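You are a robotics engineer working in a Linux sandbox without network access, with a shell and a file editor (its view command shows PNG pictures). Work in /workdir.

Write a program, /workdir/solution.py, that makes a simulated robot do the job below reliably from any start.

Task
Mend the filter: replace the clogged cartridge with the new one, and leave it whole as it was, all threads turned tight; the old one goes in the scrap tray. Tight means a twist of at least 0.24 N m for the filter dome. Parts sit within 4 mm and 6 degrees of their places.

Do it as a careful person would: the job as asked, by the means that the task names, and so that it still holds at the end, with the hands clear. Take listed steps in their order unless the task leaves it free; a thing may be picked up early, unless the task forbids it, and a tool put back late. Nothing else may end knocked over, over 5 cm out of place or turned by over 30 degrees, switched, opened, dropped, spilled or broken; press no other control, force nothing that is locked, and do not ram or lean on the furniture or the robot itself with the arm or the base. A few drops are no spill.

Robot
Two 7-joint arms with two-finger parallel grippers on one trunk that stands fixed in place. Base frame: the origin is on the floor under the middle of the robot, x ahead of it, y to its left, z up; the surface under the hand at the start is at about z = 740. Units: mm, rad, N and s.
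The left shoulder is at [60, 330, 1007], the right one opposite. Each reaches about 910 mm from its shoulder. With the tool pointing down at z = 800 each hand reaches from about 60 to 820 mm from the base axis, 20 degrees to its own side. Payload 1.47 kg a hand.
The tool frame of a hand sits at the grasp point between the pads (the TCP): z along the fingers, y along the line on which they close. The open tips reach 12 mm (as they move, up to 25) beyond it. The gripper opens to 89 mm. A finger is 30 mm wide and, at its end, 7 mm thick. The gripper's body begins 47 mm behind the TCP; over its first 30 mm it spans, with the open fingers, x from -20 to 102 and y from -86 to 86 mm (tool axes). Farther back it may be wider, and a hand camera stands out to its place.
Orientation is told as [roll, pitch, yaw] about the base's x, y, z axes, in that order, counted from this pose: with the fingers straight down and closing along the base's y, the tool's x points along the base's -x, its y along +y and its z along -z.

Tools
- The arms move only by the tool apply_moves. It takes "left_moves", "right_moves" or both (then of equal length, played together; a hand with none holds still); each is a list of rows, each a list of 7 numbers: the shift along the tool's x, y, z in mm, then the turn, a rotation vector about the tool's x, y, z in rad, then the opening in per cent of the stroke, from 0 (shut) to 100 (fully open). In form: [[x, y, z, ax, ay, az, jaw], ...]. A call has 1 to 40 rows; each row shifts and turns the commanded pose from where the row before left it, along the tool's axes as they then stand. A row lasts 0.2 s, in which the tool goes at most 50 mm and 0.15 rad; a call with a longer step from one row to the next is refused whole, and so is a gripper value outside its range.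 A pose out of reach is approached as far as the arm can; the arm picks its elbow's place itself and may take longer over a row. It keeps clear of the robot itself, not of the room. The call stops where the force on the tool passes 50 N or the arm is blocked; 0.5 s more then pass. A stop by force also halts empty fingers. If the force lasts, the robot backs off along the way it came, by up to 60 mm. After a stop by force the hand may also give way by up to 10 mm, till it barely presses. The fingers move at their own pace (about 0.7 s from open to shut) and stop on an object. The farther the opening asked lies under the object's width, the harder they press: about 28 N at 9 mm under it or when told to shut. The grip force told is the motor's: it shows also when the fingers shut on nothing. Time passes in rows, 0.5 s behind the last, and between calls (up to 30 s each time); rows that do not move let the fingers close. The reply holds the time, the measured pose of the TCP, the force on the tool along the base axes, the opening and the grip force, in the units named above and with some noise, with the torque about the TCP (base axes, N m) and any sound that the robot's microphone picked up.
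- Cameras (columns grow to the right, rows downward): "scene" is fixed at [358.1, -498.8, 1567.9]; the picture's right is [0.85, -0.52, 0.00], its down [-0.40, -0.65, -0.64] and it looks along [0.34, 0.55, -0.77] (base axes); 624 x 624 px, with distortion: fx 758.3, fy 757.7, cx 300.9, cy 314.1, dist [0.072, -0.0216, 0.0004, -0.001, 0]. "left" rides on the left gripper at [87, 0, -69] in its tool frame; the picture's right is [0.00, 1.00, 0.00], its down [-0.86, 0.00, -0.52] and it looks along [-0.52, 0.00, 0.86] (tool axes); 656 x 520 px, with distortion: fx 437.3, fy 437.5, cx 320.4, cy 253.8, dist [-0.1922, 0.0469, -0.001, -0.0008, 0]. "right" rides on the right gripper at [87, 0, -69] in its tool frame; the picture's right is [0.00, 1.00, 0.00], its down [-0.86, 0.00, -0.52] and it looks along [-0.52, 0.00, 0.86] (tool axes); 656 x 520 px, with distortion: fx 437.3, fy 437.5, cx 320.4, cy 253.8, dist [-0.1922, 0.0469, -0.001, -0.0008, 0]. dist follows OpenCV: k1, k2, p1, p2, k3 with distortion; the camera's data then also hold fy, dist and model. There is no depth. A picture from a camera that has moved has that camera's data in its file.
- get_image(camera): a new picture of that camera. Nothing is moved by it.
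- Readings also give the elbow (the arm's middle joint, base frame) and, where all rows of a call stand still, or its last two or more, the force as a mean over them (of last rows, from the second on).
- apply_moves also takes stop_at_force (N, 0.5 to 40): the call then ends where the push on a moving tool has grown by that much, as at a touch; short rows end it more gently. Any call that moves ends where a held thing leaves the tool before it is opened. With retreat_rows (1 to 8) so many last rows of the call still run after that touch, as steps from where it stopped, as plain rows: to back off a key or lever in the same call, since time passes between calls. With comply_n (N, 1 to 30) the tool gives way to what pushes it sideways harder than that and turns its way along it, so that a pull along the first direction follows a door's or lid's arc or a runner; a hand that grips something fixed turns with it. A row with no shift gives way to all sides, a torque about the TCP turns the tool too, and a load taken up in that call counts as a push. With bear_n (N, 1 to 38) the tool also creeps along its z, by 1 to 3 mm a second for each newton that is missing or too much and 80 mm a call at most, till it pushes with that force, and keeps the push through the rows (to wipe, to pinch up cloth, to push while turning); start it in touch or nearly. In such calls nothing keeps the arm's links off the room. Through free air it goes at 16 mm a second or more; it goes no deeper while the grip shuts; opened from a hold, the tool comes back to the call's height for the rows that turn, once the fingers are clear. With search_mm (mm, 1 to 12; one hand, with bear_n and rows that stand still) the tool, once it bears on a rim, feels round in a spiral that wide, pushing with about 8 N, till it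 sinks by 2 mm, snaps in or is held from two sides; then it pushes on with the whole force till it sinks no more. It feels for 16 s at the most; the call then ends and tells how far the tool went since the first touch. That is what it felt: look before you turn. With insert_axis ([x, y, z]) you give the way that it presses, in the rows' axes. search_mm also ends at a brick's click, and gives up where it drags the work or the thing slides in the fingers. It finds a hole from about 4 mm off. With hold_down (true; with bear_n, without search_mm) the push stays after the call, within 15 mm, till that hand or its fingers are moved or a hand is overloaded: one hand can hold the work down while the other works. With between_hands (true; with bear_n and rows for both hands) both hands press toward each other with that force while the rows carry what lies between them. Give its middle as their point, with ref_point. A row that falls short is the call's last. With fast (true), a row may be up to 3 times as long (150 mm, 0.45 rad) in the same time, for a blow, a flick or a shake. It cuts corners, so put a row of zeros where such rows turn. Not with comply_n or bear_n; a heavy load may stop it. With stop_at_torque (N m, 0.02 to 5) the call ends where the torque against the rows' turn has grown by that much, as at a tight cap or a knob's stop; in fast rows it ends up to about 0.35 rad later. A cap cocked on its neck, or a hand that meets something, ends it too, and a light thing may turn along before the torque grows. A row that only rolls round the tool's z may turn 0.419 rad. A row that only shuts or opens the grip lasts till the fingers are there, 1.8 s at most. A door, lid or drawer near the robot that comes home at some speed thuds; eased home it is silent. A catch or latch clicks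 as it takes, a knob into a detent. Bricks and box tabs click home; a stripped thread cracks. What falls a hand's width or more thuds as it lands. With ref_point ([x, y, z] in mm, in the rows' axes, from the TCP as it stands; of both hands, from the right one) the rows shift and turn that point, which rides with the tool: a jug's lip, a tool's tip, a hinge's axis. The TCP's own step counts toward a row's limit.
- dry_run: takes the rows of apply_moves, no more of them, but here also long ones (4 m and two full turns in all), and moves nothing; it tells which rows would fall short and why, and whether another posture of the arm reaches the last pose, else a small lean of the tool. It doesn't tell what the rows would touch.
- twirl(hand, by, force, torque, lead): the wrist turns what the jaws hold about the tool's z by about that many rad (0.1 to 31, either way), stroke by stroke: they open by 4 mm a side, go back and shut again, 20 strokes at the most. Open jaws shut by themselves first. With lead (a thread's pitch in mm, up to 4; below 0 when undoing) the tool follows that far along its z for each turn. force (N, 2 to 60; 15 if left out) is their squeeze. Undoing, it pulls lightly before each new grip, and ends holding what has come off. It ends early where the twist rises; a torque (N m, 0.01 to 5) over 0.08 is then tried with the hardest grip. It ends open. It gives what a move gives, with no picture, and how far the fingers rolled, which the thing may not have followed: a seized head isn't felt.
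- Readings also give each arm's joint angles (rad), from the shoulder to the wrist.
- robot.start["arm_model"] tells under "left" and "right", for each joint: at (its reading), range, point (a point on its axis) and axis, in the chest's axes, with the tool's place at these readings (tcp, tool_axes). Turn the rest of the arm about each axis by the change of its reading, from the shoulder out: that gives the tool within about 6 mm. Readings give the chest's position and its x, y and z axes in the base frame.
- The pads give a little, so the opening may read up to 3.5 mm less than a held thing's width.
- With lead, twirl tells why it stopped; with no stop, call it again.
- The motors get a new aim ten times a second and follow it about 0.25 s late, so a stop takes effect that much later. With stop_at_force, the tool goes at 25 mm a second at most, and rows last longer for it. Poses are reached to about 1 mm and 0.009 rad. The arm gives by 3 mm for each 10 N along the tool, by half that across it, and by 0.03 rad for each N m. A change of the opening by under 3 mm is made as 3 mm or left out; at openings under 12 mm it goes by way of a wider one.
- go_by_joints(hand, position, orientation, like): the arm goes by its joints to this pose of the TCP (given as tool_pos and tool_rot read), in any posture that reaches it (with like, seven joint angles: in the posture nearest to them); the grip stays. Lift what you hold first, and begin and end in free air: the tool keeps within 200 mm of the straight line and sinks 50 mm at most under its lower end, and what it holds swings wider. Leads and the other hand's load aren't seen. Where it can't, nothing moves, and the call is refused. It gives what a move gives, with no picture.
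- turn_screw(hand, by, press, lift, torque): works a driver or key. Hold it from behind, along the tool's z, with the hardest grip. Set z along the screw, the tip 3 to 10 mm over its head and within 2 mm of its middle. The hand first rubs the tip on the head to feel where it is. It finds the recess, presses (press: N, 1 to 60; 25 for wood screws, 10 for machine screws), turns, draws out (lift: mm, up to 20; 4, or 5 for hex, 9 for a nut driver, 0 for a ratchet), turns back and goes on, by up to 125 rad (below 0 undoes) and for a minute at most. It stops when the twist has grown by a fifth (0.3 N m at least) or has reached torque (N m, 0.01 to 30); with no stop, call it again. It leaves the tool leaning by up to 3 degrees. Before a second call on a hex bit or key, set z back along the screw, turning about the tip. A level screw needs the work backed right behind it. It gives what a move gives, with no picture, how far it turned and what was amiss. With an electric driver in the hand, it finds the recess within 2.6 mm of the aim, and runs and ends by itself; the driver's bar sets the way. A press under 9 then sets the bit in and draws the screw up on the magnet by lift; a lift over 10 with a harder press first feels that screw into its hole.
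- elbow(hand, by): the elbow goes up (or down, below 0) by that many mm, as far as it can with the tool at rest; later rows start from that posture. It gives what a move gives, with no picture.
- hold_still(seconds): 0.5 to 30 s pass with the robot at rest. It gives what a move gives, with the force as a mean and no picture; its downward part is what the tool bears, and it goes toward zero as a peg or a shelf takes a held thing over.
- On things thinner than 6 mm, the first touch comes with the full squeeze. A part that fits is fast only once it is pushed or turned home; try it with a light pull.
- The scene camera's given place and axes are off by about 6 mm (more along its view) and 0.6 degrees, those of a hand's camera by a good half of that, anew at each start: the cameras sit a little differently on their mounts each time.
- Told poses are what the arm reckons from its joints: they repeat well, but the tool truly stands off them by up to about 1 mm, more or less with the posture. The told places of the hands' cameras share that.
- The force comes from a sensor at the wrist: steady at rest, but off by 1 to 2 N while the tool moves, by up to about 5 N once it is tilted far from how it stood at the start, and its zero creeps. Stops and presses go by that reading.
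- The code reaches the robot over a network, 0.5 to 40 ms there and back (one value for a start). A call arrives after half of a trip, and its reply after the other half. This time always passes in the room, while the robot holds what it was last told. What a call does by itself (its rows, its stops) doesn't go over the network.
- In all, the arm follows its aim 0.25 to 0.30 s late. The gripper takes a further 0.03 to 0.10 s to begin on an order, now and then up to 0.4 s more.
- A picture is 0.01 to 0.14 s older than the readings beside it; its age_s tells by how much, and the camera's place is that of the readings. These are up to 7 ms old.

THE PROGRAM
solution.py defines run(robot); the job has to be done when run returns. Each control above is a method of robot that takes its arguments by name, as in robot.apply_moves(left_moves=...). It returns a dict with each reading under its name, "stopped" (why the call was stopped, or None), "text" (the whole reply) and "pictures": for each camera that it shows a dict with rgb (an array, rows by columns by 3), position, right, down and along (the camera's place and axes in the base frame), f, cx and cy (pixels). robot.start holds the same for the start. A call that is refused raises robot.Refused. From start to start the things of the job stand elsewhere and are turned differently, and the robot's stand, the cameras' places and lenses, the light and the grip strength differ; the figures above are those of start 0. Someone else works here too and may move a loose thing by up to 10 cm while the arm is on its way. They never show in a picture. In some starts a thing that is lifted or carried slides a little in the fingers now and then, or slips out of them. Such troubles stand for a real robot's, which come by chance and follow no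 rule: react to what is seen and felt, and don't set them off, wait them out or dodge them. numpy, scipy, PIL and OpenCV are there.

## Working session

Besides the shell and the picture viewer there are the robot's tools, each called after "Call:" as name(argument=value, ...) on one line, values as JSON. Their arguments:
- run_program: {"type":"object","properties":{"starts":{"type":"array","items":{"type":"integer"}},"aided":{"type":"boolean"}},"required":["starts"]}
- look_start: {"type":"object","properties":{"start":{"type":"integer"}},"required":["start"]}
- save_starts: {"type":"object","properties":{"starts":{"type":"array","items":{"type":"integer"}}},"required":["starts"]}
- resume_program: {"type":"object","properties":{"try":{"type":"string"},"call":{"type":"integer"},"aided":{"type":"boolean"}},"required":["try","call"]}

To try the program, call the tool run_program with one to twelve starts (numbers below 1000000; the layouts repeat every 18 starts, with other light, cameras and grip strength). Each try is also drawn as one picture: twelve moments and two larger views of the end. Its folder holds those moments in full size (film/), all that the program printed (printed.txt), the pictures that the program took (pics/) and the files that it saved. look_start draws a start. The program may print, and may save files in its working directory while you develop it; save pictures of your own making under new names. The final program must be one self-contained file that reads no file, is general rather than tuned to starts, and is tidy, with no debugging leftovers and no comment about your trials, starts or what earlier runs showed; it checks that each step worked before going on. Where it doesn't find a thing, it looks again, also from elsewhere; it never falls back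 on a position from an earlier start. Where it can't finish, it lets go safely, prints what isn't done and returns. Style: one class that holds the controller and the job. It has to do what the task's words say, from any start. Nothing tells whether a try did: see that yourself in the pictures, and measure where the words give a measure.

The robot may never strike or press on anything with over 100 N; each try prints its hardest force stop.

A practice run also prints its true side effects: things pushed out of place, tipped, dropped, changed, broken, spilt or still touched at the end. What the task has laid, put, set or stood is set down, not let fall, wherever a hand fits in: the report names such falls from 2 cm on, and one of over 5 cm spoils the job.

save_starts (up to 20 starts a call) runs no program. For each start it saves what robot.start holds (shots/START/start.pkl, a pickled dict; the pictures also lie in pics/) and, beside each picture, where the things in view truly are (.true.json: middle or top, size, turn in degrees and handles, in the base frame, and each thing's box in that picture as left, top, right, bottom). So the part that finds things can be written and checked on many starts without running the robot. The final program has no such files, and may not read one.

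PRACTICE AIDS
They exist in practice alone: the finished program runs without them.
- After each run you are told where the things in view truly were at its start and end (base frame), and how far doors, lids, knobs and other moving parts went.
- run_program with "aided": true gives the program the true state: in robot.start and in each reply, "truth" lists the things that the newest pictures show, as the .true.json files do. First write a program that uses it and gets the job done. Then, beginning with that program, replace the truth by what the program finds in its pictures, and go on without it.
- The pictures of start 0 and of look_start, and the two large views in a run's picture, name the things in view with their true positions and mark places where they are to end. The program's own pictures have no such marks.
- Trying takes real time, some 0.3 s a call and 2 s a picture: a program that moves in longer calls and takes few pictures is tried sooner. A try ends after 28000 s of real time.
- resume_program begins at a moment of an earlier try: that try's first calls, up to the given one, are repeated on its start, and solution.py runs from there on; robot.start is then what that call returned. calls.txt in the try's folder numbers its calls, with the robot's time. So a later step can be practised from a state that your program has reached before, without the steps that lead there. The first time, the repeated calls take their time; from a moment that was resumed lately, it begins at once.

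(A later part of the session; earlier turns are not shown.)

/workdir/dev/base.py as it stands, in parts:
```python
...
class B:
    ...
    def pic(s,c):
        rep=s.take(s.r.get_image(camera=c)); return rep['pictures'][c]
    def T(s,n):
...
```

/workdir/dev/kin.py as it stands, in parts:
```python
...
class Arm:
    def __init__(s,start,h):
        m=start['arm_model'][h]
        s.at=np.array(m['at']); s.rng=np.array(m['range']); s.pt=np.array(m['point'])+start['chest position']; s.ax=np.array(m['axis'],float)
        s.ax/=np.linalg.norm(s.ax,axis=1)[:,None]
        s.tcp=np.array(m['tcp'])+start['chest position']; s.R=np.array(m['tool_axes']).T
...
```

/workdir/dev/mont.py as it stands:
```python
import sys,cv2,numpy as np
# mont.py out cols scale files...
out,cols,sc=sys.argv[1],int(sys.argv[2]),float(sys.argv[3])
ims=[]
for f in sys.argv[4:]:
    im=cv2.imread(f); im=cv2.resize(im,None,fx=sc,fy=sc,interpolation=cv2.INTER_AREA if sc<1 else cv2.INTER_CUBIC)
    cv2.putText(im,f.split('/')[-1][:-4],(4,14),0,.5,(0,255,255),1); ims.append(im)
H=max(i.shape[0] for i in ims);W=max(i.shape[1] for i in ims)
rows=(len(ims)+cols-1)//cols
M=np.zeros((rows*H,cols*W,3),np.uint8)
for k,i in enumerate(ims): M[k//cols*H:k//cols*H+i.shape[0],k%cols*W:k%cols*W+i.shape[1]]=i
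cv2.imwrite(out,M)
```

```bash
cd /workdir
python3 - <<'EOF'
import cv2,numpy as np
def crop(f,x0,y0,x1,y1,s): return cv2.resize(cv2.imread(f)[y0:y1,x0:x1],None,fx=s,fy=s,interpolation=cv2.INTER_CUBIC)
a=crop('runs/005_start0/pics/056_left.png',190,90,440,520,2.4)
import glob
print(glob.glob('runs/005_start0/pics/*left.png'))
fs=sorted(glob.glob('runs/005_start0/pics/*left.png'))
b=crop(fs[2],190,90,440,520,2.4)
c=crop('runs/005_start0/pics/086_left.png',456,100,656,530-10,2.4)
c=cv2.resize(c,(c.shape[1],a.shape[0]))
cv2.imwrite('v/a.png',np.hstack([a,b,c]))
EOF
```

```text
['runs/005_start0/pics/065_left.png', 'runs/005_start0/pics/048_left.png', 'runs/005_start0/pics/072_left.png', 'runs/005_start0/pics/059_left.png', 'runs/005_start0/pics/067_left.png', 'runs/005_start0/pics/086_left.png', 'runs/005_start0/pics/039_left.png', 'runs/005_start0/pics/045_left.png', 'runs/005_start0/pics/091_left.png', 'runs/005_start0/pics/081_left.png', 'runs/005_start0/pics/089_left.png', 'runs/005_start0/pics/093_left.png', 'runs/005_start0/pics/056_left.png']
```

View /workdir/v/a.png

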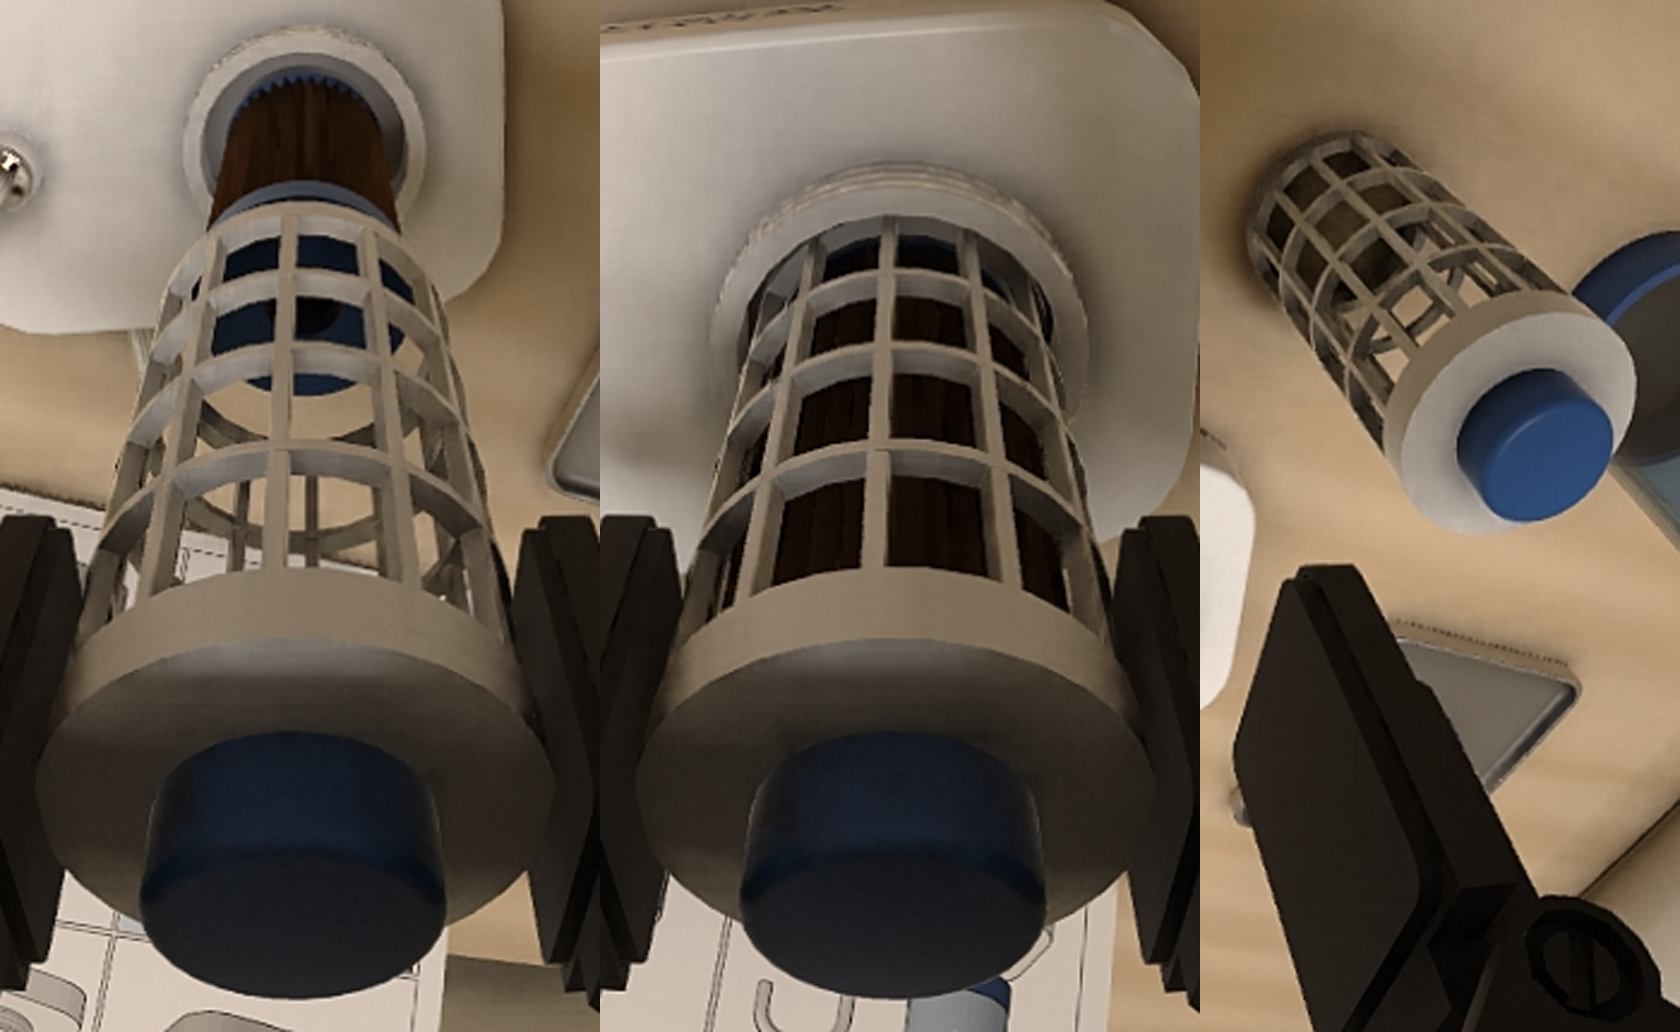

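```bash
cd /workdir; cat > dev/top.py <<'EOF'
import pickle,cv2,numpy as np
def proj(p,P):
    d=P-p['position']; x=d@p['right']; y=d@p['down']; z=d@p['along']
    x=x/z;y=y/z;r=x*x+y*y;k1,k2,p1,p2,k3=p['dist']
    g=1+r*(k1+r*(k2+r*k3))
    return np.stack([p['f']*(x*g+2*p1*x*y+p2*(r+2*x*x))+p['cx'],p['fy']*(y*g+p1*(r+2*y*y)+2*p2*x*y)+p['cy']],-1),(z>0)&(r<1.6)
xs=np.arange(1000,150,-3.);ys=np.arange(750,-650,-3.)
X,Y=np.meshgrid(xs,ys,indexing='ij');P=np.stack([X,Y,0*X+740],-1)
out=[]
for i in [0,1,3,5,9,11,12,13,15,17,4,7]:
    s=pickle.load(open(f'shots/{i}/start.pkl','rb')); M=np.zeros(X.shape+(3,),np.uint8)
    for c in ['scene','right','left']:
        p=s['pictures'][c];uv,ok=proj(p,P);h,w=p['rgb'].shape[:2]
        ok&=(uv[...,0]>0)&(uv[...,0]<w-1)&(uv[...,1]>0)&(uv[...,1]<(h-1 if c=='scene' else 325))
        im=cv2.remap(p['rgb'],uv[...,0].astype('f4'),uv[...,1].astype('f4'),cv2.INTER_LINEAR)
        M[ok]=im[ok][:,::-1]
    for x in range(200,1000,100): cv2.line(M,(0,(1000-x)//3),(20,(1000-x)//3),(0,255,255)); cv2.putText(M,str(x),(20,(1000-x)//3+4),0,.35,(0,255,255))
    for y in range(-600,700,200): cv2.putText(M,str(y),((750-y)//3-8,280),0,.35,(0,255,255))
    cv2.putText(M,str(i),(430,20),0,.6,(0,255,0));out.append(M)
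cv2.imwrite('v/a.png',np.vstack([np.hstack(out[3*r:3*r+3]) for r in range(4)]))
EOF
python3 dev/top.py
```

```text
(no output)
```

View /workdir/v/a.png

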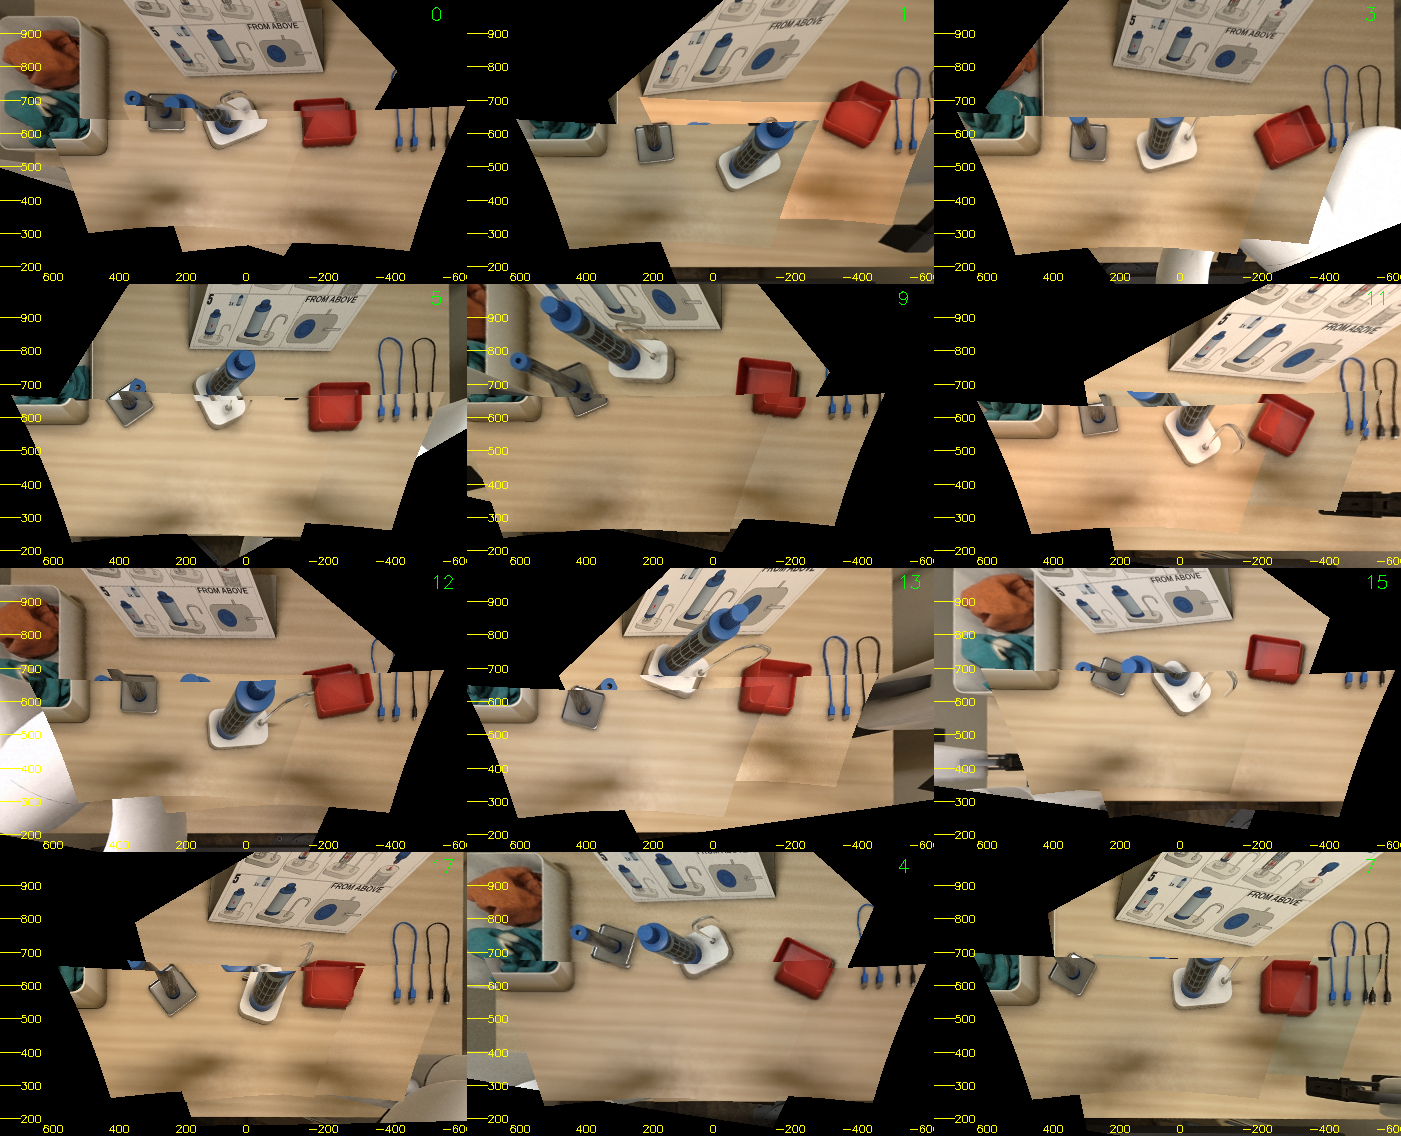

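```bash
cd /workdir; cat > dev/v0.py <<'EOF'
import numpy as np, cv2, pickle
from scipy.spatial.transform import Rotation as Rot
R0=np.diag([-1.,1,-1])
def frame(rpy): return Rot.from_euler('xyz',rpy).as_matrix()@R0
SH={'left':np.array([60,330,1007.]),'right':np.array([60,-330,1007.])}
SG={'left':1,'right':-1}
class Stop(Exception): pass
class J:
    def __init__(s,robot):
        s.r=robot; s.truth={}; s.log=[]; s.take(robot.start); s.jaw={'left':100,'right':100}
        s.aim={h:s.meas(h) for h in SH}
    def take(s,rep):
        if 'left_tool_pos' in rep: s.last=rep
        s.seen=set()
        for t in rep.get('truth',[]) or []: s.truth[t['name']]=t; s.seen.add(t['name'])
        return rep
    def bearing(s,h,p): return np.arctan2(p[1]-SH[h][1],p[0]-SH[h][0])
    def meas(s,h):
        p=np.array(s.last[h+'_tool_pos'],float); r=np.array(s.last[h+'_tool_rot'],float)
        g=s.bearing(h,p)+SG[h]*(s.last[h+'_joint angles'][6]+3.05)
        r[2]+=2*np.pi*np.round((g-r[2])/2/np.pi)
        return np.r_[p,r]
    def show(s,h,tag):
        l=s.last
        print(tag,l['t'],'aim',s.aim[h].round(2).tolist(),'err',(s.meas(h)-s.aim[h]).round(3).tolist(),'F',l[h+'_wrist_force'],'gap',l[h+'_finger_gap'],'q',np.round(l[h+'_joint angles'],1)[[3,6]].tolist(),(l['stopped'] or '')[:90],[x for x in l['text'].split('\n') if not x.startswith(('left','right','chest','t:','stopped'))])
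    def move(s,h,p=None,r=None,step=30,jaw=None,tag='',**kw):
        a=s.aim[h]; b=a.copy()
        if p is not None: b[:3]=p
        if r is not None: b[3:]=r
        if jaw is not None: s.jaw[h]=min(100,jaw/.888)
        d=b-a; n=int(max(1,np.ceil(np.linalg.norm(d[:3])/step),np.ceil(np.linalg.norm(d[3:])/.14)))
        rows=[]
        for i in range(n):
            A=frame(a[3:]+d[3:]*i/n);Bm=frame(a[3:]+d[3:]*(i+1)/n)
            rows.append([float(v) for v in [*(A.T@d[:3]/n),*Rot.from_matrix(A.T@Bm).as_rotvec(),s.jaw[h]]])
        if not kw: rows+=[[0,0,0,0,0,0,s.jaw[h]]]*2
        s.aim[h]=b
        for i in range(0,len(rows),40):
            s.take(s.r.apply_moves(**{h+'_moves':rows[i:i+40]},**kw))
            if s.last['stopped']:
                k=np.dot(s.meas(h)[:3]-a[:3],d[:3])/max(d[:3]@d[:3],1e-9)
                s.aim[h]=a+k*d; break
        s.show(h,tag); return s.last['stopped']
    def trim(s,h):
        for k in range(3):
            want=s.aim[h].copy(); e=s.meas(h)-want
            if np.hypot(*e[:2])<.5 and np.abs(e[3:5]).max()<.004: break
            s.aim[h]=want+.8*e; s.move(h,want[:3],want[3:],tag=' trim')
    def pic(s,c,tag):
        rep=s.take(s.r.get_image(camera=c)); p=dict(rep['pictures'][c])
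        s.log.append(dict(tag=tag,cam=c,pic=p,pose={h:s.meas(h) for h in SH},gap={h:s.last[h+'_finger_gap'] for h in SH},truth={k:s.truth[k] for k in s.seen}))
        print('PIC',tag,c,[(k.split()[0 if 'cartridge' in k[3:] else -1],s.truth[k]['centre'],s.truth[k].get('tilt')) for k in sorted(s.seen) if any(w in k for w in('dome','cage','stopper','cartridge','water','tray'))])
    def T(s,n):
        t=s.truth[n]; return np.array(t.get('centre',t.get('top')),float)
    def ori(s,h,p,lean=0): return np.array([0,-lean,s.bearing(h,p)+SG[h]*.5])
    def grasp(s,h,name,below,gap,r,tag,off=0,hover=50):
        t=s.truth[name]; c=s.T(name); top=t['foot_top_z'][1]
        zt=frame(r)[:,2]
        s.move(h,np.r_[c[:2],max(top+hover,s.aim[h][2])],r,jaw=88.8,tag='to '+tag)
        s.move(h,np.r_[c[:2],top+hover]); s.pic(h,tag+'_hover')
        if np.linalg.norm(s.T(name)-c)>8: print('!!! MOVED',name); return s.grasp(h,name,below,gap,r,tag,off,hover)
        if s.truth[name]['tilt']>10: raise Stop('tipped '+name)
        c=s.T(name)
        p=np.r_[c[:2],top-below]-off*zt
        s.move(h,p,jaw=gap,step=10,stop_at_force=8,tag='down'); s.trim(h); s.pic(h,tag+'_pre')
        if np.linalg.norm(s.T(name)-c)>8: print('!!! MOVED late',name); s.move(h,np.r_[c[:2],top+hover]); return s.grasp(h,name,below,gap,r,tag,off,hover)
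        s.move(h,jaw=0,tag='shut'); s.pic(h,tag+'_shut')
        return s.aim[h][:3]-np.r_[c[:2],t['foot_top_z'][0]]
    def held(s,h,name,tag):
        s.pic(h,tag)
        if s.last[h+'_finger_gap']<15: s.pic('scene','lost'); s.move(h,s.aim[h][:3]+[-30,0,20],jaw=88); s.pic(h,'lost'); raise Stop('lost '+name)
    def lift(s,h,name,o,z,tag):
        s.move(h,np.r_[s.aim[h][:2],z+o[2]],step=15,tag='lift'); s.held(h,name,tag+'_lift')
    def park(s,h,name,o,xy,tag,z=740):
        s.move(h,np.r_[xy+o[:2],s.aim[h][2]],tag='carry'); s.held(h,name,tag+'_carry')
        s.move(h,np.r_[xy+o[:2],z+25+o[2]],step=20,tag='lower'); s.held(h,name,tag+'_low')
        s.move(h,np.r_[xy+o[:2],z-8+o[2]],step=2,stop_at_force=3,tag='touch')
        s.move(h,jaw=88.8); s.move(h,s.aim[h][:3]+[0,0,65]); s.pic(h,tag+'_parked')
    def insert(s,h,name,o,entry,seat,tag,r):
        c=s.axis
        s.move(h,np.r_[c+o[:2]+[-25,65],s.aim[h][2]],r,tag='side'); s.move(h,np.r_[s.aim[h][:2],entry+15+o[2]]); s.held(h,name,tag+'_side')
        if s.truth[name]['tilt']>3: raise Stop('tilted in hand')
        s.move(h,np.r_[c+o[:2],entry+15+o[2]],tag='over'); s.trim(h); s.held(h,name,tag+'_over')
        e=s.T(name)[:2]-c; print('off',e)
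        base=s.aim[h][:2]-.7*e
        for d in [(0,0),(1.5,0),(-1.5,0),(0,1.5),(0,-1.5)]:
            s.move(h,np.r_[base+d,entry+4+o[2]]); s.trim(h)
            s.move(h,np.r_[base+d,seat-8+o[2]],step=4,stop_at_force=3,tag='insert')
            if s.aim[h][2]-o[2]<seat+3: break
            print('!!! CAUGHT',name,s.aim[h][2]-o[2])
        else: raise Stop('insert')
        s.pic(h,tag+'_seated')
        s.move(h,jaw=s.last[h+'_finger_gap']+20); s.move(h,s.aim[h][:3]+[0,0,55],jaw=88.8); s.pic(h,tag+'_in')
    def spot(s,near,taken,h='both'):
        best=None
        for x in range(360,620,10):
            for y in range(-200,420,10):
                p=np.array([x,y],float)
                if any(np.linalg.norm(p-q)<r for q,r in taken): continue
                if np.linalg.norm(p-SH['left'][:2])>600 or (h=='both' and np.linalg.norm(p-SH['right'][:2])>620): continue
                c=np.linalg.norm(p-near)
                if best is None or c<best[0]: best=(c,p)
        taken.append((best[1],125)); return best[1]
    def job(s):
        h='left'; D,C,O,N='filter dome','cartridge cage','clogged cartridge','new cartridge'
        c=s.T(D)[:2]; b=s.bearing(h,c); u=np.array([np.cos(b),np.sin(b)])
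        s.move(h,np.r_[c-120*u,1030],[0,0,b+.4]); s.pic(h,'survey'); s.pic('scene','survey')
        c=s.T(D)[:2]
        for k,(back,z,pitch,yaw) in enumerate([(70,985,0,.4),(20,950,0,.5),(20,955,0,1.6),(20,955,0,2.7),(50,975,-.3,.5)]):
            s.move(h,np.r_[c-back*u,z],[0,pitch,b+yaw],tag='cal'); s.pic(h,'cal%d'%k)
        c=s.T(D)[:2]
        far=np.linalg.norm(c-SH[h][:2])>635
        r=s.ori(h,c); rl=s.ori(h,c,.3*far)
        s.grasp(h,D,-5,60,r,'dome',hover=35)
        for k in range(3):
            s.take(s.r.twirl(hand=h,by=-25.,force=20,torque=.8,lead=-4)); s.aim[h]=s.meas(h); s.aim[h][3:5]=0; s.show(h,'twirl')
            if s.last['stopped']: break
        s.pic(h,'dome_off'); s.axis=c=s.T(D)[:2]
        s.move(h,s.aim[h][:3]-[0,0,12],step=2,stop_at_force=3,tag='rest'); s.move(h,jaw=70); s.move(h,s.aim[h][:3]+[0,0,40]); s.move(h,r=r)
        o=s.grasp(h,D,8-3*far,60,rl,'dome2',off=13,hover=35)
        taken=[(s.T('water filter')[:2],175),(s.T(N)[:2],150),(s.T('scrap')[:2],170),(np.array([650,580.]),230)]
        pO=s.spot(c+[-100,-100],taken); pC=s.spot(c+[-100,50],taken,'left'); pD=s.spot(c+[-100,150],taken,'left'); print('spots',pO,pC,pD)
        s.lift(h,D,o,890,'dome'); s.park(h,D,o,pD,'dome')
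        s.move(h,np.r_[s.aim[h][:2],965])
        o=s.grasp(h,C,5,72,r,'cage'); s.lift(h,C,o,888,'cage'); s.park(h,C,o,pC,'cage')
        s.move(h,np.r_[s.aim[h][:2],940])
        o=s.grasp(h,O,2,64,r,'old'); s.axis=c=s.aim[h][:2]-o[:2]; s.lift(h,O,o,888,'old'); s.park(h,O,o,pO,'old')
        s.move(h,np.r_[s.aim[h][:2],940]); s.move(h,np.r_[c,940]); s.move(h,np.r_[c,900]); s.pic(h,'socket'); s.move(h,np.r_[c,940])
        s.move(h,np.r_[s.T(N)[:2],940])
        h='right'; rr=s.ori(h,pO)
        s.move(h,np.r_[s.T('scrap')[:2]-[90,0],980],rr); s.pic(h,'tray')
        o=s.grasp(h,O,2,80,rr,'old2'); s.lift(h,O,o,800,'old2'); s.move(h,r=s.ori(h,s.T('scrap'))); s.park(h,O,o,s.T('scrap')[:2],'old2',744)
        s.move(h,np.r_[s.aim[h][:2],1000]); s.move(h,[380,-300,1100])
        h='left'
        o=s.grasp(h,N,2,64,s.ori(h,s.T(N)),'new'); s.lift(h,N,o,815,'new'); s.insert(h,N,o,795,764,'new',r)
        s.move(h,np.r_[s.aim[h][:2],950])
        o=s.grasp(h,C,5,72,r,'cage2'); s.lift(h,C,o,888,'cage2'); s.insert(h,C,o,864,766,'cage2',r)
        s.move(h,np.r_[s.aim[h][:2],950])
        o=s.grasp(h,D,8-3*far,60,rl,'dome3',off=13,hover=35); s.lift(h,D,o,892,'dome3'); s.insert(h,D,o,879,774,'dome3',rl)
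        s.grasp(h,D,-5,60,r,'dome4',hover=35)
        s.take(s.r.twirl(hand=h,by=22.,force=20,torque=.3,lead=4)); s.aim[h]=s.meas(h); s.aim[h][3:5]=0; s.show(h,'twirl')
        s.move(h,jaw=0)
        s.take(s.r.apply_moves(left_moves=[[0,0,0,0,0,.02,0]]*3+[[0,0,0,0,0,0,0]]*2)); print('TORQUE',s.last['left_ft_torque'])
        s.move(h,jaw=88); s.move(h,s.aim[h][:3]+[0,0,45]); s.pic(h,'end'); s.move(h,np.r_[c-150*u,1040]); s.pic('scene','end')
def run(robot):
    j=J(robot)
    try: j.job(); print('RESULT done')
    except Stop as e: print('RESULT stop',e)
    finally:
        for l in j.log: l['pic']['rgb']=cv2.imencode('.png',l['pic']['rgb'])[1]
        pickle.dump(j.log,open('log.pkl','wb'))
        print('\n'*1500)
EOF
cp dev/v0.py solution.py
```

```text
(no output)
```

Call:
run_program(starts=[9,1], aided=true)

```text
start 9: the program ran to its end; ended at 418 s after 211 calls; force stops 0; side effects: none; picture: runs/008_start9/film.png
truly, at the start (base frame, mm): water filter middle [743.0, 174.0, 810.0], turned -91.0 degrees; new cartridge middle [662.0, 399.0, 794.0], turned 113.0 degrees; cartridge cage middle [735.0, 220.0, 816.0], turned -91.0 degrees; sealing stopper middle [735.0, 220.0, 865.0], turned -91.0 degrees; filter dome middle [735.0, 220.0, 841.0], turned -91.0 degrees; clogged cartridge middle [735.0, 220.0, 814.0], turned -91.0 degrees; scrap top [664.0, -172.0, 744.0], turned -95.0 degrees
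truly, at the end (base frame, mm): water filter middle [734.0, 178.0, 810.0], turned -96.0 degrees; new cartridge middle [731.0, 225.0, 814.0], turned 91.0 degrees; cartridge cage middle [731.0, 225.0, 816.0], turned -93.0 degrees; filter dome middle [730.0, 225.0, 841.0], turned 41.0 degrees; clogged cartridge middle [665.0, -173.0, 794.0], turned -114.0 degrees; scrap top [664.0, -172.0, 744.0], turned -95.0 degrees; bottom letter boxes door middle [597.0, -506.0, 1070.0], turned to 0.0 degrees (shut 0.0, open 105.0); steel dish middle [662.0, 399.0, 745.0], turned -67.0 degrees; network plug middle [616.0, -338.0, 746.0], turned 90.0 degrees; filter leaflet middle [929.0, 186.0, 873.0], turned -88.0 degrees; network plug middle [616.0, -382.0, 746.0], turned 90.0 degrees; power plug middle [618.0, -438.0, 745.0], turned 90.0 degrees; scrap tray middle [664.0, -172.0, 760.0], turned -95.0 degrees; power plug middle [618.0, -482.0, 745.0], turned 90.0 degrees
truly, parts that move: bottom letter boxes door turns from 0 (shut) to 105 (open) degrees: 0 at the start, 0 to 0 on the way, 0 at the end
err [-0.3, 0.3, 0.2, 0.002, 0.005, -0.058] F [0.3, -0.8, 0.4] gap 88.3 q [0.8, -1.5]  ['the right forearm leant on something, up to 10 N', 'hardest press of base, trunk or arm so far: 48 N', 'stops so far: 1']
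PIC end left [('cage', [731.0, 225.0, 816.0], 0), ('clogged', [665.0, -173.0, 794.0], 0), ('dome', [730.0, 225.0, 841.0], 0), ('new', [731.0, 225.0, 814.0], 0), ('tray', [664.0, -172.0, 760.0], 0), ('stopper', [731.0, 226.0, 865.0], 0), ('filter', [734.0, 178.0, 810.0], 0)]
 418.1 aim [583.95, 249.13, 1040.0, 0.0, 0.0, 1.46] err [1.647, 8.374, 0.4, 0.002, 0.005, -0.058] F [0.3, -0.4, 0.3] gap 88.3 q [1.6, -1.6]  ['the right forearm leant on something, up to 16 N', 'hardest press of base, trunk or arm so far: 48 N', 'stops so far: 1']
PIC end scene [('cage', [731.0, 225.0, 816.0], 0), ('clogged', [665.0, -173.0, 794.0], 0), ('dome', [730.0, 225.0, 841.0], 0), ('new', [731.0, 225.0, 814.0], 0), ('tray', [664.0, -172.0, 760.0], 0), ('filter', [734.0, 178.0, 810.0], 0)]
RESULT done

start 1: the program ran to its end; ended at 225 s after 128 calls; force stops 0; side effects: none; picture: runs/008_start1/film.png
truly, at the start (base frame, mm): water filter middle [520.0, -99.0, 810.0], turned -65.0 degrees; new cartridge middle [569.0, 188.0, 794.0], turned 96.0 degrees; cartridge cage middle [493.0, -61.0, 816.0], turned -65.0 degrees; filter dome middle [493.0, -61.0, 841.0], turned -65.0 degrees; clogged cartridge middle [493.0, -61.0, 814.0], turned -65.0 degrees; scrap top [644.0, -402.0, 744.0], turned -115.0 degrees; steel dish middle [569.0, 188.0, 745.0], turned -84.0 degrees; scrap tray middle [644.0, -402.0, 760.0], turned -115.0 degrees
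truly, at the end (base frame, mm): water filter middle [514.0, -89.0, 810.0], turned -65.0 degrees; new cartridge middle [569.0, 188.0, 794.0], turned 96.0 degrees; cartridge cage middle [380.0, 10.0, 790.0], turned -59.0 degrees; sealing stopper middle [379.0, 10.0, 839.0], turned -53.0 degrees; filter dome middle [416.0, 132.0, 816.0], turned -116.0 degrees; clogged cartridge middle [644.0, -403.0, 794.0], turned -98.0 degrees; scrap top [644.0, -402.0, 744.0], turned -115.0 degrees; steel dish middle [569.0, 188.0, 745.0], turned -84.0 degrees; teal t-shirt middle [630.0, 433.0, 781.0], its own corners (two of the hem, then the upper outer ends) [[694.0, 433.0, 746.0], [633.0, 431.0, 746.0], [595.0, 527.0, 746.0], [680.0, 352.0, 746.0]], the middle of its top edge [554.0, 462.0, 751.0], 18% lying open; filter leaflet middle [832.0, 26.0, 873.0], turned -83.0 degrees; washing tub middle [715.0, 440.0, 777.0], turned 0.0 degrees; orange t-shirt middle [796.0, 445.0, 783.0], its own corners (two of the hem, then the upper outer ends) [[816.0, 490.0, 746.0], [811.0, 423.0, 747.0], [820.0, 363.0, 746.0], [759.0, 511.0, 746.0]], the middle of its top edge [811.0, 400.0, 793.0], 16% lying open; bottom letter boxes door middle [547.0, -706.0, 1070.0], turned to 0.0 degrees (shut 0.0, open 105.0); scrap tray middle [644.0, -402.0, 760.0], turned -115.0 degrees
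truly, parts that move: bottom letter boxes door turns from 0 (shut) to 105 (open) degrees: 0 at the start, 0 to 0 on the way, 0 at the end
6, 0.0, 0.4] gap 0.0 q [1.8, -2.6]  []
PIC new_lift left [('cage', [380.0, 10.0, 790.0], 0), ('clogged', [644.0, -403.0, 794.0], 0), ('dome', [416.0, 132.0, 816.0], 0), ('new', [569.0, 188.0, 794.0], 0), ('tray', [644.0, -402.0, 760.0], 0), ('filter', [514.0, -89.0, 810.0], 0)]
PIC lost scene [('cage', [380.0, 10.0, 790.0], 0), ('clogged', [644.0, -403.0, 794.0], 0), ('dome', [416.0, 132.0, 816.0], 0), ('new', [569.0, 188.0, 794.0], 0), ('tray', [644.0, -402.0, 760.0], 0), ('stopper', [379.0, 10.0, 839.0], 0), ('filter', [514.0, -89.0, 810.0], 0)]
 224.8 aim [539.0, 188.0, 978.6, 0.0, 0.0, 0.23] err [-0.8, -0.4, 0.1, -0.002, -0.002, 0.002] F [-0.3, 0.2, 0.2] gap 87.6 q [1.9, -2.6]  []
PIC lost left [('cage', [380.0, 10.0, 790.0], 0), ('clogged', [644.0, -403.0, 794.0], 0), ('dome', [416.0, 132.0, 816.0], 0), ('new', [569.0, 188.0, 794.0], 0), ('tray', [644.0, -402.0, 760.0], 0), ('stopper', [379.0, 10.0, 839.0], 0), ('filter', [514.0, -89.0, 810.0], 0)]
RESULT stop lost new cartridge
```

```bash
cd /workdir; ls runs/008_start9; grep -v '^PIC\|^$' runs/008_start9/printed.txt | grep -n 'leant\|stop\|!!!\|twirl\|TORQ' | cut -c1-330 | head -24; echo; grep -v '^PIC\|^$' runs/008_start1/printed.txt | tail -12 | cut -c1-250; grep '^PIC' runs/008_start1/printed.txt | sed "s/\[(.*('filter'/ /" | head -16 | tr '\n' ';'
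```

```text
calls.txt
film
film.png
log.pkl
pics
printed.txt
solution.py
14:twirl 91.5 aim [735.7, 221.1, 937.5, 0.0, 0.0, 5.76] err [0.0, 0.0, 0.0, -0.012, -0.007, 0.0] F [-0.1, 0.6, -1.2] gap 37.7 q [0.8, 2.6] it has come off its thread and is still held ['fingers rolled: -17.977', 'strokes: 6']
15:rest 92.9 aim [735.7, 221.1, 931.9, 0.0, 0.0, 5.76] err [-0.9, -0.3, 0.0, -0.012, -0.007, 0.0] F [0.3, 0.1, -0.1] gap 37.7 q [0.9, 2.6] stopped in row 4 (left hand): the force on the tool changed by as much as was asked; the c []
28:touch 124.1 aim [506.38, 378.72, 900.0, 0.0, -0.3, 0.34] err [-0.576, 0.376, 0.0, 0.0, 0.001, 0.004] F [1.0, 0.2, 0.2] gap 37.7 q [2.5, -2.8] stopped in row 15 (left hand): the force on the tool changed by as much as was asked; the  []
40:touch 149.3 aim [580.0, 270.0, 836.5, 0.0, 0.0, 0.34] err [0.2, 0.2, 0.0, -0.002, 0.0, -0.003] F [0.0, -0.2, 0.8] gap 49.7 q [2.0, -2.6] stopped in row 16 (left hand): the force on the tool changed by as much as was asked; the  []
51:touch 173.1 aim [540.0, 60.0, 838.0, 0.0, 0.0, 0.34] err [-0.4, -0.1, 0.0, 0.0, 0.0, -0.003] F [0.3, -0.5, 0.1] gap 40.1 q [1.9, -2.2] stopped in row 16 (left hand): the force on the tool changed by as much as was asked; the  []
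68:touch 208.3 aim [664.0, -172.0, 841.9, 0.0, 0.0, -0.24] err [0.6, -0.8, 0.0, -0.002, 0.0, -0.001] F [0.4, 0.0, -0.2] gap 41.3 q [1.5, -2.7] stopped in row 16 (right hand): the force on the tool changed by as much as was asked; the []
72: 215.9 aim [412.51, -285.35, 1088.55, 0.0, 0.0, -0.24] err [-2.011, 2.547, -2.452, -0.005, 0.002, 0.007] F [-0.1, 0.0, 0.6] gap 88.8 q [2.1, -2.7] stopped in row 12 (right hand): the arm was blocked; the commanded pose is now the measure ['the right forearm leant on something, up to 50 N', 'hardest press of base, trunk or arm
73:to new 217.3 aim [662.0, 399.0, 940.0, 0.0, 0.0, 0.61] err [0.0, 0.3, -0.2, -0.002, 0.002, -0.007] F [0.8, -0.4, 0.2] gap 88.8 q [1.5, -2.6]  ['the right forearm leant on something, up to 20 N', 'hardest press of base, trunk or arm so far: 48 N', 'stops so far: 1']
74: 218.7 aim [662.0, 399.0, 894.0, 0.0, 0.0, 0.61] err [-0.7, 0.2, 0.2, -0.002, 0.002, -0.009] F [0.4, -0.6, 0.2] gap 88.8 q [1.5, -2.6]  ['the right forearm leant on something, up to 14 N', 'hardest press of base, trunk or arm so far: 48 N', 'stops so far: 1']
75:down 221.3 aim [662.0, 399.0, 842.0, 0.0, 0.0, 0.61] err [-0.4, -0.1, -0.7, -0.002, 0.003, -0.009] F [0.4, -0.4, 0.2] gap 64.1 q [1.6, -2.6]  ['the right forearm leant on something, up to 14 N', 'hardest press of base, trunk or arm so far: 48 N', 'stops so far: 1']
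76:shut 222.9 aim [662.0, 399.0, 842.0, 0.0, 0.0, 0.61] err [0.4, 0.1, -0.1, -0.002, 0.003, -0.009] F [0.5, -1.1, 1.2] gap 41.3 q [1.6, -2.6]  ['the right forearm leant on something, up to 14 N', 'hardest press of base, trunk or arm so far: 48 N', 'stops so far: 1']
77:lift 224.9 aim [662.0, 399.0, 913.0, 0.0, 0.0, 0.61] err [-0.1, -0.1, -0.4, -0.003, 0.003, -0.009] F [0.5, 0.0, -0.8] gap 41.3 q [1.5, -2.6]  ['the right forearm leant on something, up to 15 N', 'hardest press of base, trunk or arm so far: 48 N', 'stops so far: 1']
78:side 226.7 aim [707.0, 290.0, 913.0, 0.0, 0.0, 0.34] err [-0.8, -0.5, 0.2, -0.002, 0.001, -0.006] F [0.5, -0.4, -0.7] gap 41.3 q [1.2, -2.7]  ['the right forearm leant on something, up to 15 N', 'hardest press of base, trunk or arm so far: 48 N', 'stops so far: 1']
79: 227.8 aim [707.0, 290.0, 908.0, 0.0, 0.0, 0.34] err [-1.2, -0.6, 0.1, -0.002, 0.003, -0.006] F [0.3, -0.6, -0.5] gap 41.3 q [1.3, -2.7]  ['the right forearm leant on something, up to 13 N', 'hardest press of base, trunk or arm so far: 48 N', 'stops so far: 1']
80:over 229.4 aim [732.0, 225.0, 908.0, 0.0, 0.0, 0.34] err [-0.7, -0.4, -0.2, -0.002, 0.003, -0.006] F [0.5, -0.7, -0.5] gap 41.3 q [1.0, -2.6]  ['the right forearm leant on something, up to 14 N', 'hardest press of base, trunk or arm so far: 48 N', 'stops so far: 1']
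81: trim 230.6 aim [732.0, 225.0, 908.0, 0.0, 0.0, 0.34] err [-0.5, 0.3, 0.4, 0.004, -0.004, 0.003] F [0.6, -0.8, -0.4] gap 41.3 q [1.0, -2.6]  ['the right forearm leant on something, up to 15 N', 'hardest press of base, trunk or arm so far: 48 N', 'stops so far: 1']
82: trim 231.7 aim [732.0, 225.0, 908.0, 0.0, 0.0, 0.34] err [0.0, -0.2, 0.4, -0.002, 0.003, 0.002] F [0.9, -0.4, -0.5] gap 41.3 q [1.0, -2.6]  ['the right forearm leant on something, up to 15 N', 'hardest press of base, trunk or arm so far: 48 N', 'stops so far: 1']
84: 232.9 aim [731.3, 225.0, 897.0, 0.0, 0.0, 0.34] err [0.2, -0.6, -0.6, -0.002, 0.003, 0.002] F [0.6, -0.4, -0.5] gap 41.3 q [1.0, -2.6]  ['the right forearm leant on something, up to 15 N', 'hardest press of base, trunk or arm so far: 48 N', 'stops so far: 1']
85: trim 234.1 aim [731.3, 225.0, 897.0, 0.0, 0.0, 0.34] err [0.1, -0.1, 0.3, -0.002, 0.003, 0.002] F [0.5, -0.3, -0.5] gap 41.3 q [1.0, -2.6]  ['the right forearm leant on something, up to 14 N', 'hardest press of base, trunk or arm so far: 48 N', 'stops so far: 1']
86:insert 236.9 aim [731.3, 225.0, 862.4, 0.0, 0.0, 0.34] err [0.5, -0.1, 0.0, -0.004, 0.003, 0.002] F [0.5, -1.1, 0.9] gap 41.3 q [1.1, -2.6] stopped in row 11 (left hand): the force on the tool changed by as much as was asked; the  ['the right forearm leant on something, up to 15 N', 'hardest press of base, trunk or arm so far
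87: 238.3 aim [731.3, 225.0, 862.4, 0.0, 0.0, 0.34] err [0.0, -0.6, -0.1, 0.001, -0.004, 0.002] F [0.6, -0.7, 0.4] gap 61.2 q [1.1, -2.6]  ['the right forearm leant on something, up to 10 N', 'hardest press of base, trunk or arm so far: 48 N', 'stops so far: 1']
88: 239.6 aim [731.3, 225.0, 917.4, 0.0, 0.0, 0.34] err [0.0, 0.0, -0.3, 0.001, -0.004, 0.002] F [0.7, -0.3, 0.4] gap 88.8 q [1.0, -2.6]  ['the right forearm leant on something, up to 11 N', 'hardest press of base, trunk or arm so far: 48 N', 'stops so far: 1']
89: 241.0 aim [731.3, 225.0, 950.0, 0.0, 0.0, 0.34] err [-0.1, 0.2, -0.3, 0.001, -0.004, 0.002] F [0.3, -0.6, 0.6] gap 88.8 q [0.9, -2.6]  ['the right forearm leant on something, up to 11 N', 'hardest press of base, trunk or arm so far: 48 N', 'stops so far: 1']
90:to cage2 243.2 aim [580.0, 270.0, 950.0, 0.0, 0.0, 0.34] err [-0.1, 0.2, -0.7, 0.001, -0.004, 0.002] F [0.7, -0.6, 0.2] gap 88.8 q [1.9, -2.6]  ['the right forearm leant on something, up to 19 N', 'hardest press of base, trunk or arm so far: 48 N', 'stops so far: 1']

 208.0 aim [644.0, -402.0, 1000.0, 0.0, 0.0, -0.62] err [-0.1, -1.0, 0.0, 0.0, 0.0, -0.002] F [0.0, 0.3, -0.1] gap 88.8 q [1.4, -2.2]  []
 211.1 aim [380.0, -300.0, 1100.0, 0.0, 0.0, -0.62] err [0.4, -1.2, 0.1, 0.0, 0.0, -0.002] F [0.0, 0.5, 0.0] gap 88.8 q [2.1, -1.9]  []
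to new 212.8 aim [569.0, 188.0, 940.0, 0.0, 0.0, 0.23] err [-98.0, -91.7, -0.6, 0.0, 0.0, -0.003] F [0.3, 0.1, 0.2] gap 88.8 q [2.1, -2.4]  []
 214.2 aim [569.0, 188.0, 894.0, 0.0, 0.0, 0.23] err [-98.4, -91.5, -0.6, 0.0, 0.0, -0.003] F [0.1, 0.3, 0.4] gap 88.8 q [2.1, -2.4]  []
down 215.6 aim [569.0, 188.0, 887.6, 0.0, 0.0, 0.23] err [-97.1, -91.7, 0.0, 0.002, 0.002, -0.005] F [0.1, -0.1, 0.0] gap 64.0 q [2.2, -2.4] stopped in row 3 (left hand): the force on the tool changed by as much as was asked; the c []
 trim 217.3 aim [569.0, 188.0, 887.6, 0.0, 0.0, 0.23] err [-20.8, -17.7, -0.4, 0.0, 0.0, 0.0] F [0.7, 0.0, -0.2] gap 64.0 q [2.0, -2.5]  []
 trim 218.4 aim [569.0, 188.0, 887.6, 0.0, 0.0, 0.23] err [-4.2, -3.3, 0.0, 0.0, 0.0, 0.0] F [0.2, 0.3, 0.0] gap 64.0 q [1.9, -2.6]  []
 trim 219.6 aim [569.0, 188.0, 887.6, 0.0, 0.0, 0.23] err [-0.7, -1.2, -0.3, 0.0, 0.0, 0.0] F [0.1, 0.2, 0.0] gap 64.0 q [1.9, -2.6]  []
shut 221.4 aim [569.0, 188.0, 887.6, 0.0, 0.0, 0.23] err [-0.8, -1.2, -0.2, 0.0, 0.0, 0.0] F [0.0, 0.4, 0.3] gap 0.0 q [1.9, -2.6]  []
lift 223.4 aim [569.0, 188.0, 958.6, 0.0, 0.0, 0.23] err [-0.8, -0.9, -0.1, 0.0, 0.0, 0.0] F [0.6, 0.0, 0.4] gap 0.0 q [1.8, -2.6]  []
 224.8 aim [539.0, 188.0, 978.6, 0.0, 0.0, 0.23] err [-0.8, -0.4, 0.1, -0.002, -0.002, 0.002] F [-0.3, 0.2, 0.2] gap 87.6 q [1.9, -2.6]  []
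RESULT stop lost new cartridge
PIC survey left  , [520.0, -99.0, 810.0], 0)];PIC survey scene  , [520.0, -99.0, 810.0], 0)];PIC cal0 left  , [520.0, -99.0, 810.0], 0)];PIC cal1 left  , [520.0, -99.0, 810.0], 0)];PIC cal2 left  , [520.0, -99.0, 810.0], 0)];PIC cal3 left  , [520.0, -99.0, 810.0], 0)];PIC cal4 left  , [520.0, -99.0, 810.0], 0)];PIC dome_hover left  , [520.0, -99.0, 810.0], 0)];PIC dome_pre left  , [520.0, -99.0, 810.0], 0)];PIC dome_shut left  , [520.0, -99.0, 810.0], 0)];PIC dome_off left  , [520.0, -99.0, 810.0], 0)];PIC dome2_hover left  , [520.0, -99.0, 810.0], 0)];PIC dome2_pre left  , [520.0, -99.0, 810.0], 0)];PIC dome2_shut left  , [520.0, -99.0, 810.0], 0)];PIC dome_lift left  , [514.0, -89.0, 810.0], 0)];PIC dome_carry left  , [514.0, -89.0, 810.0], 0)];
```

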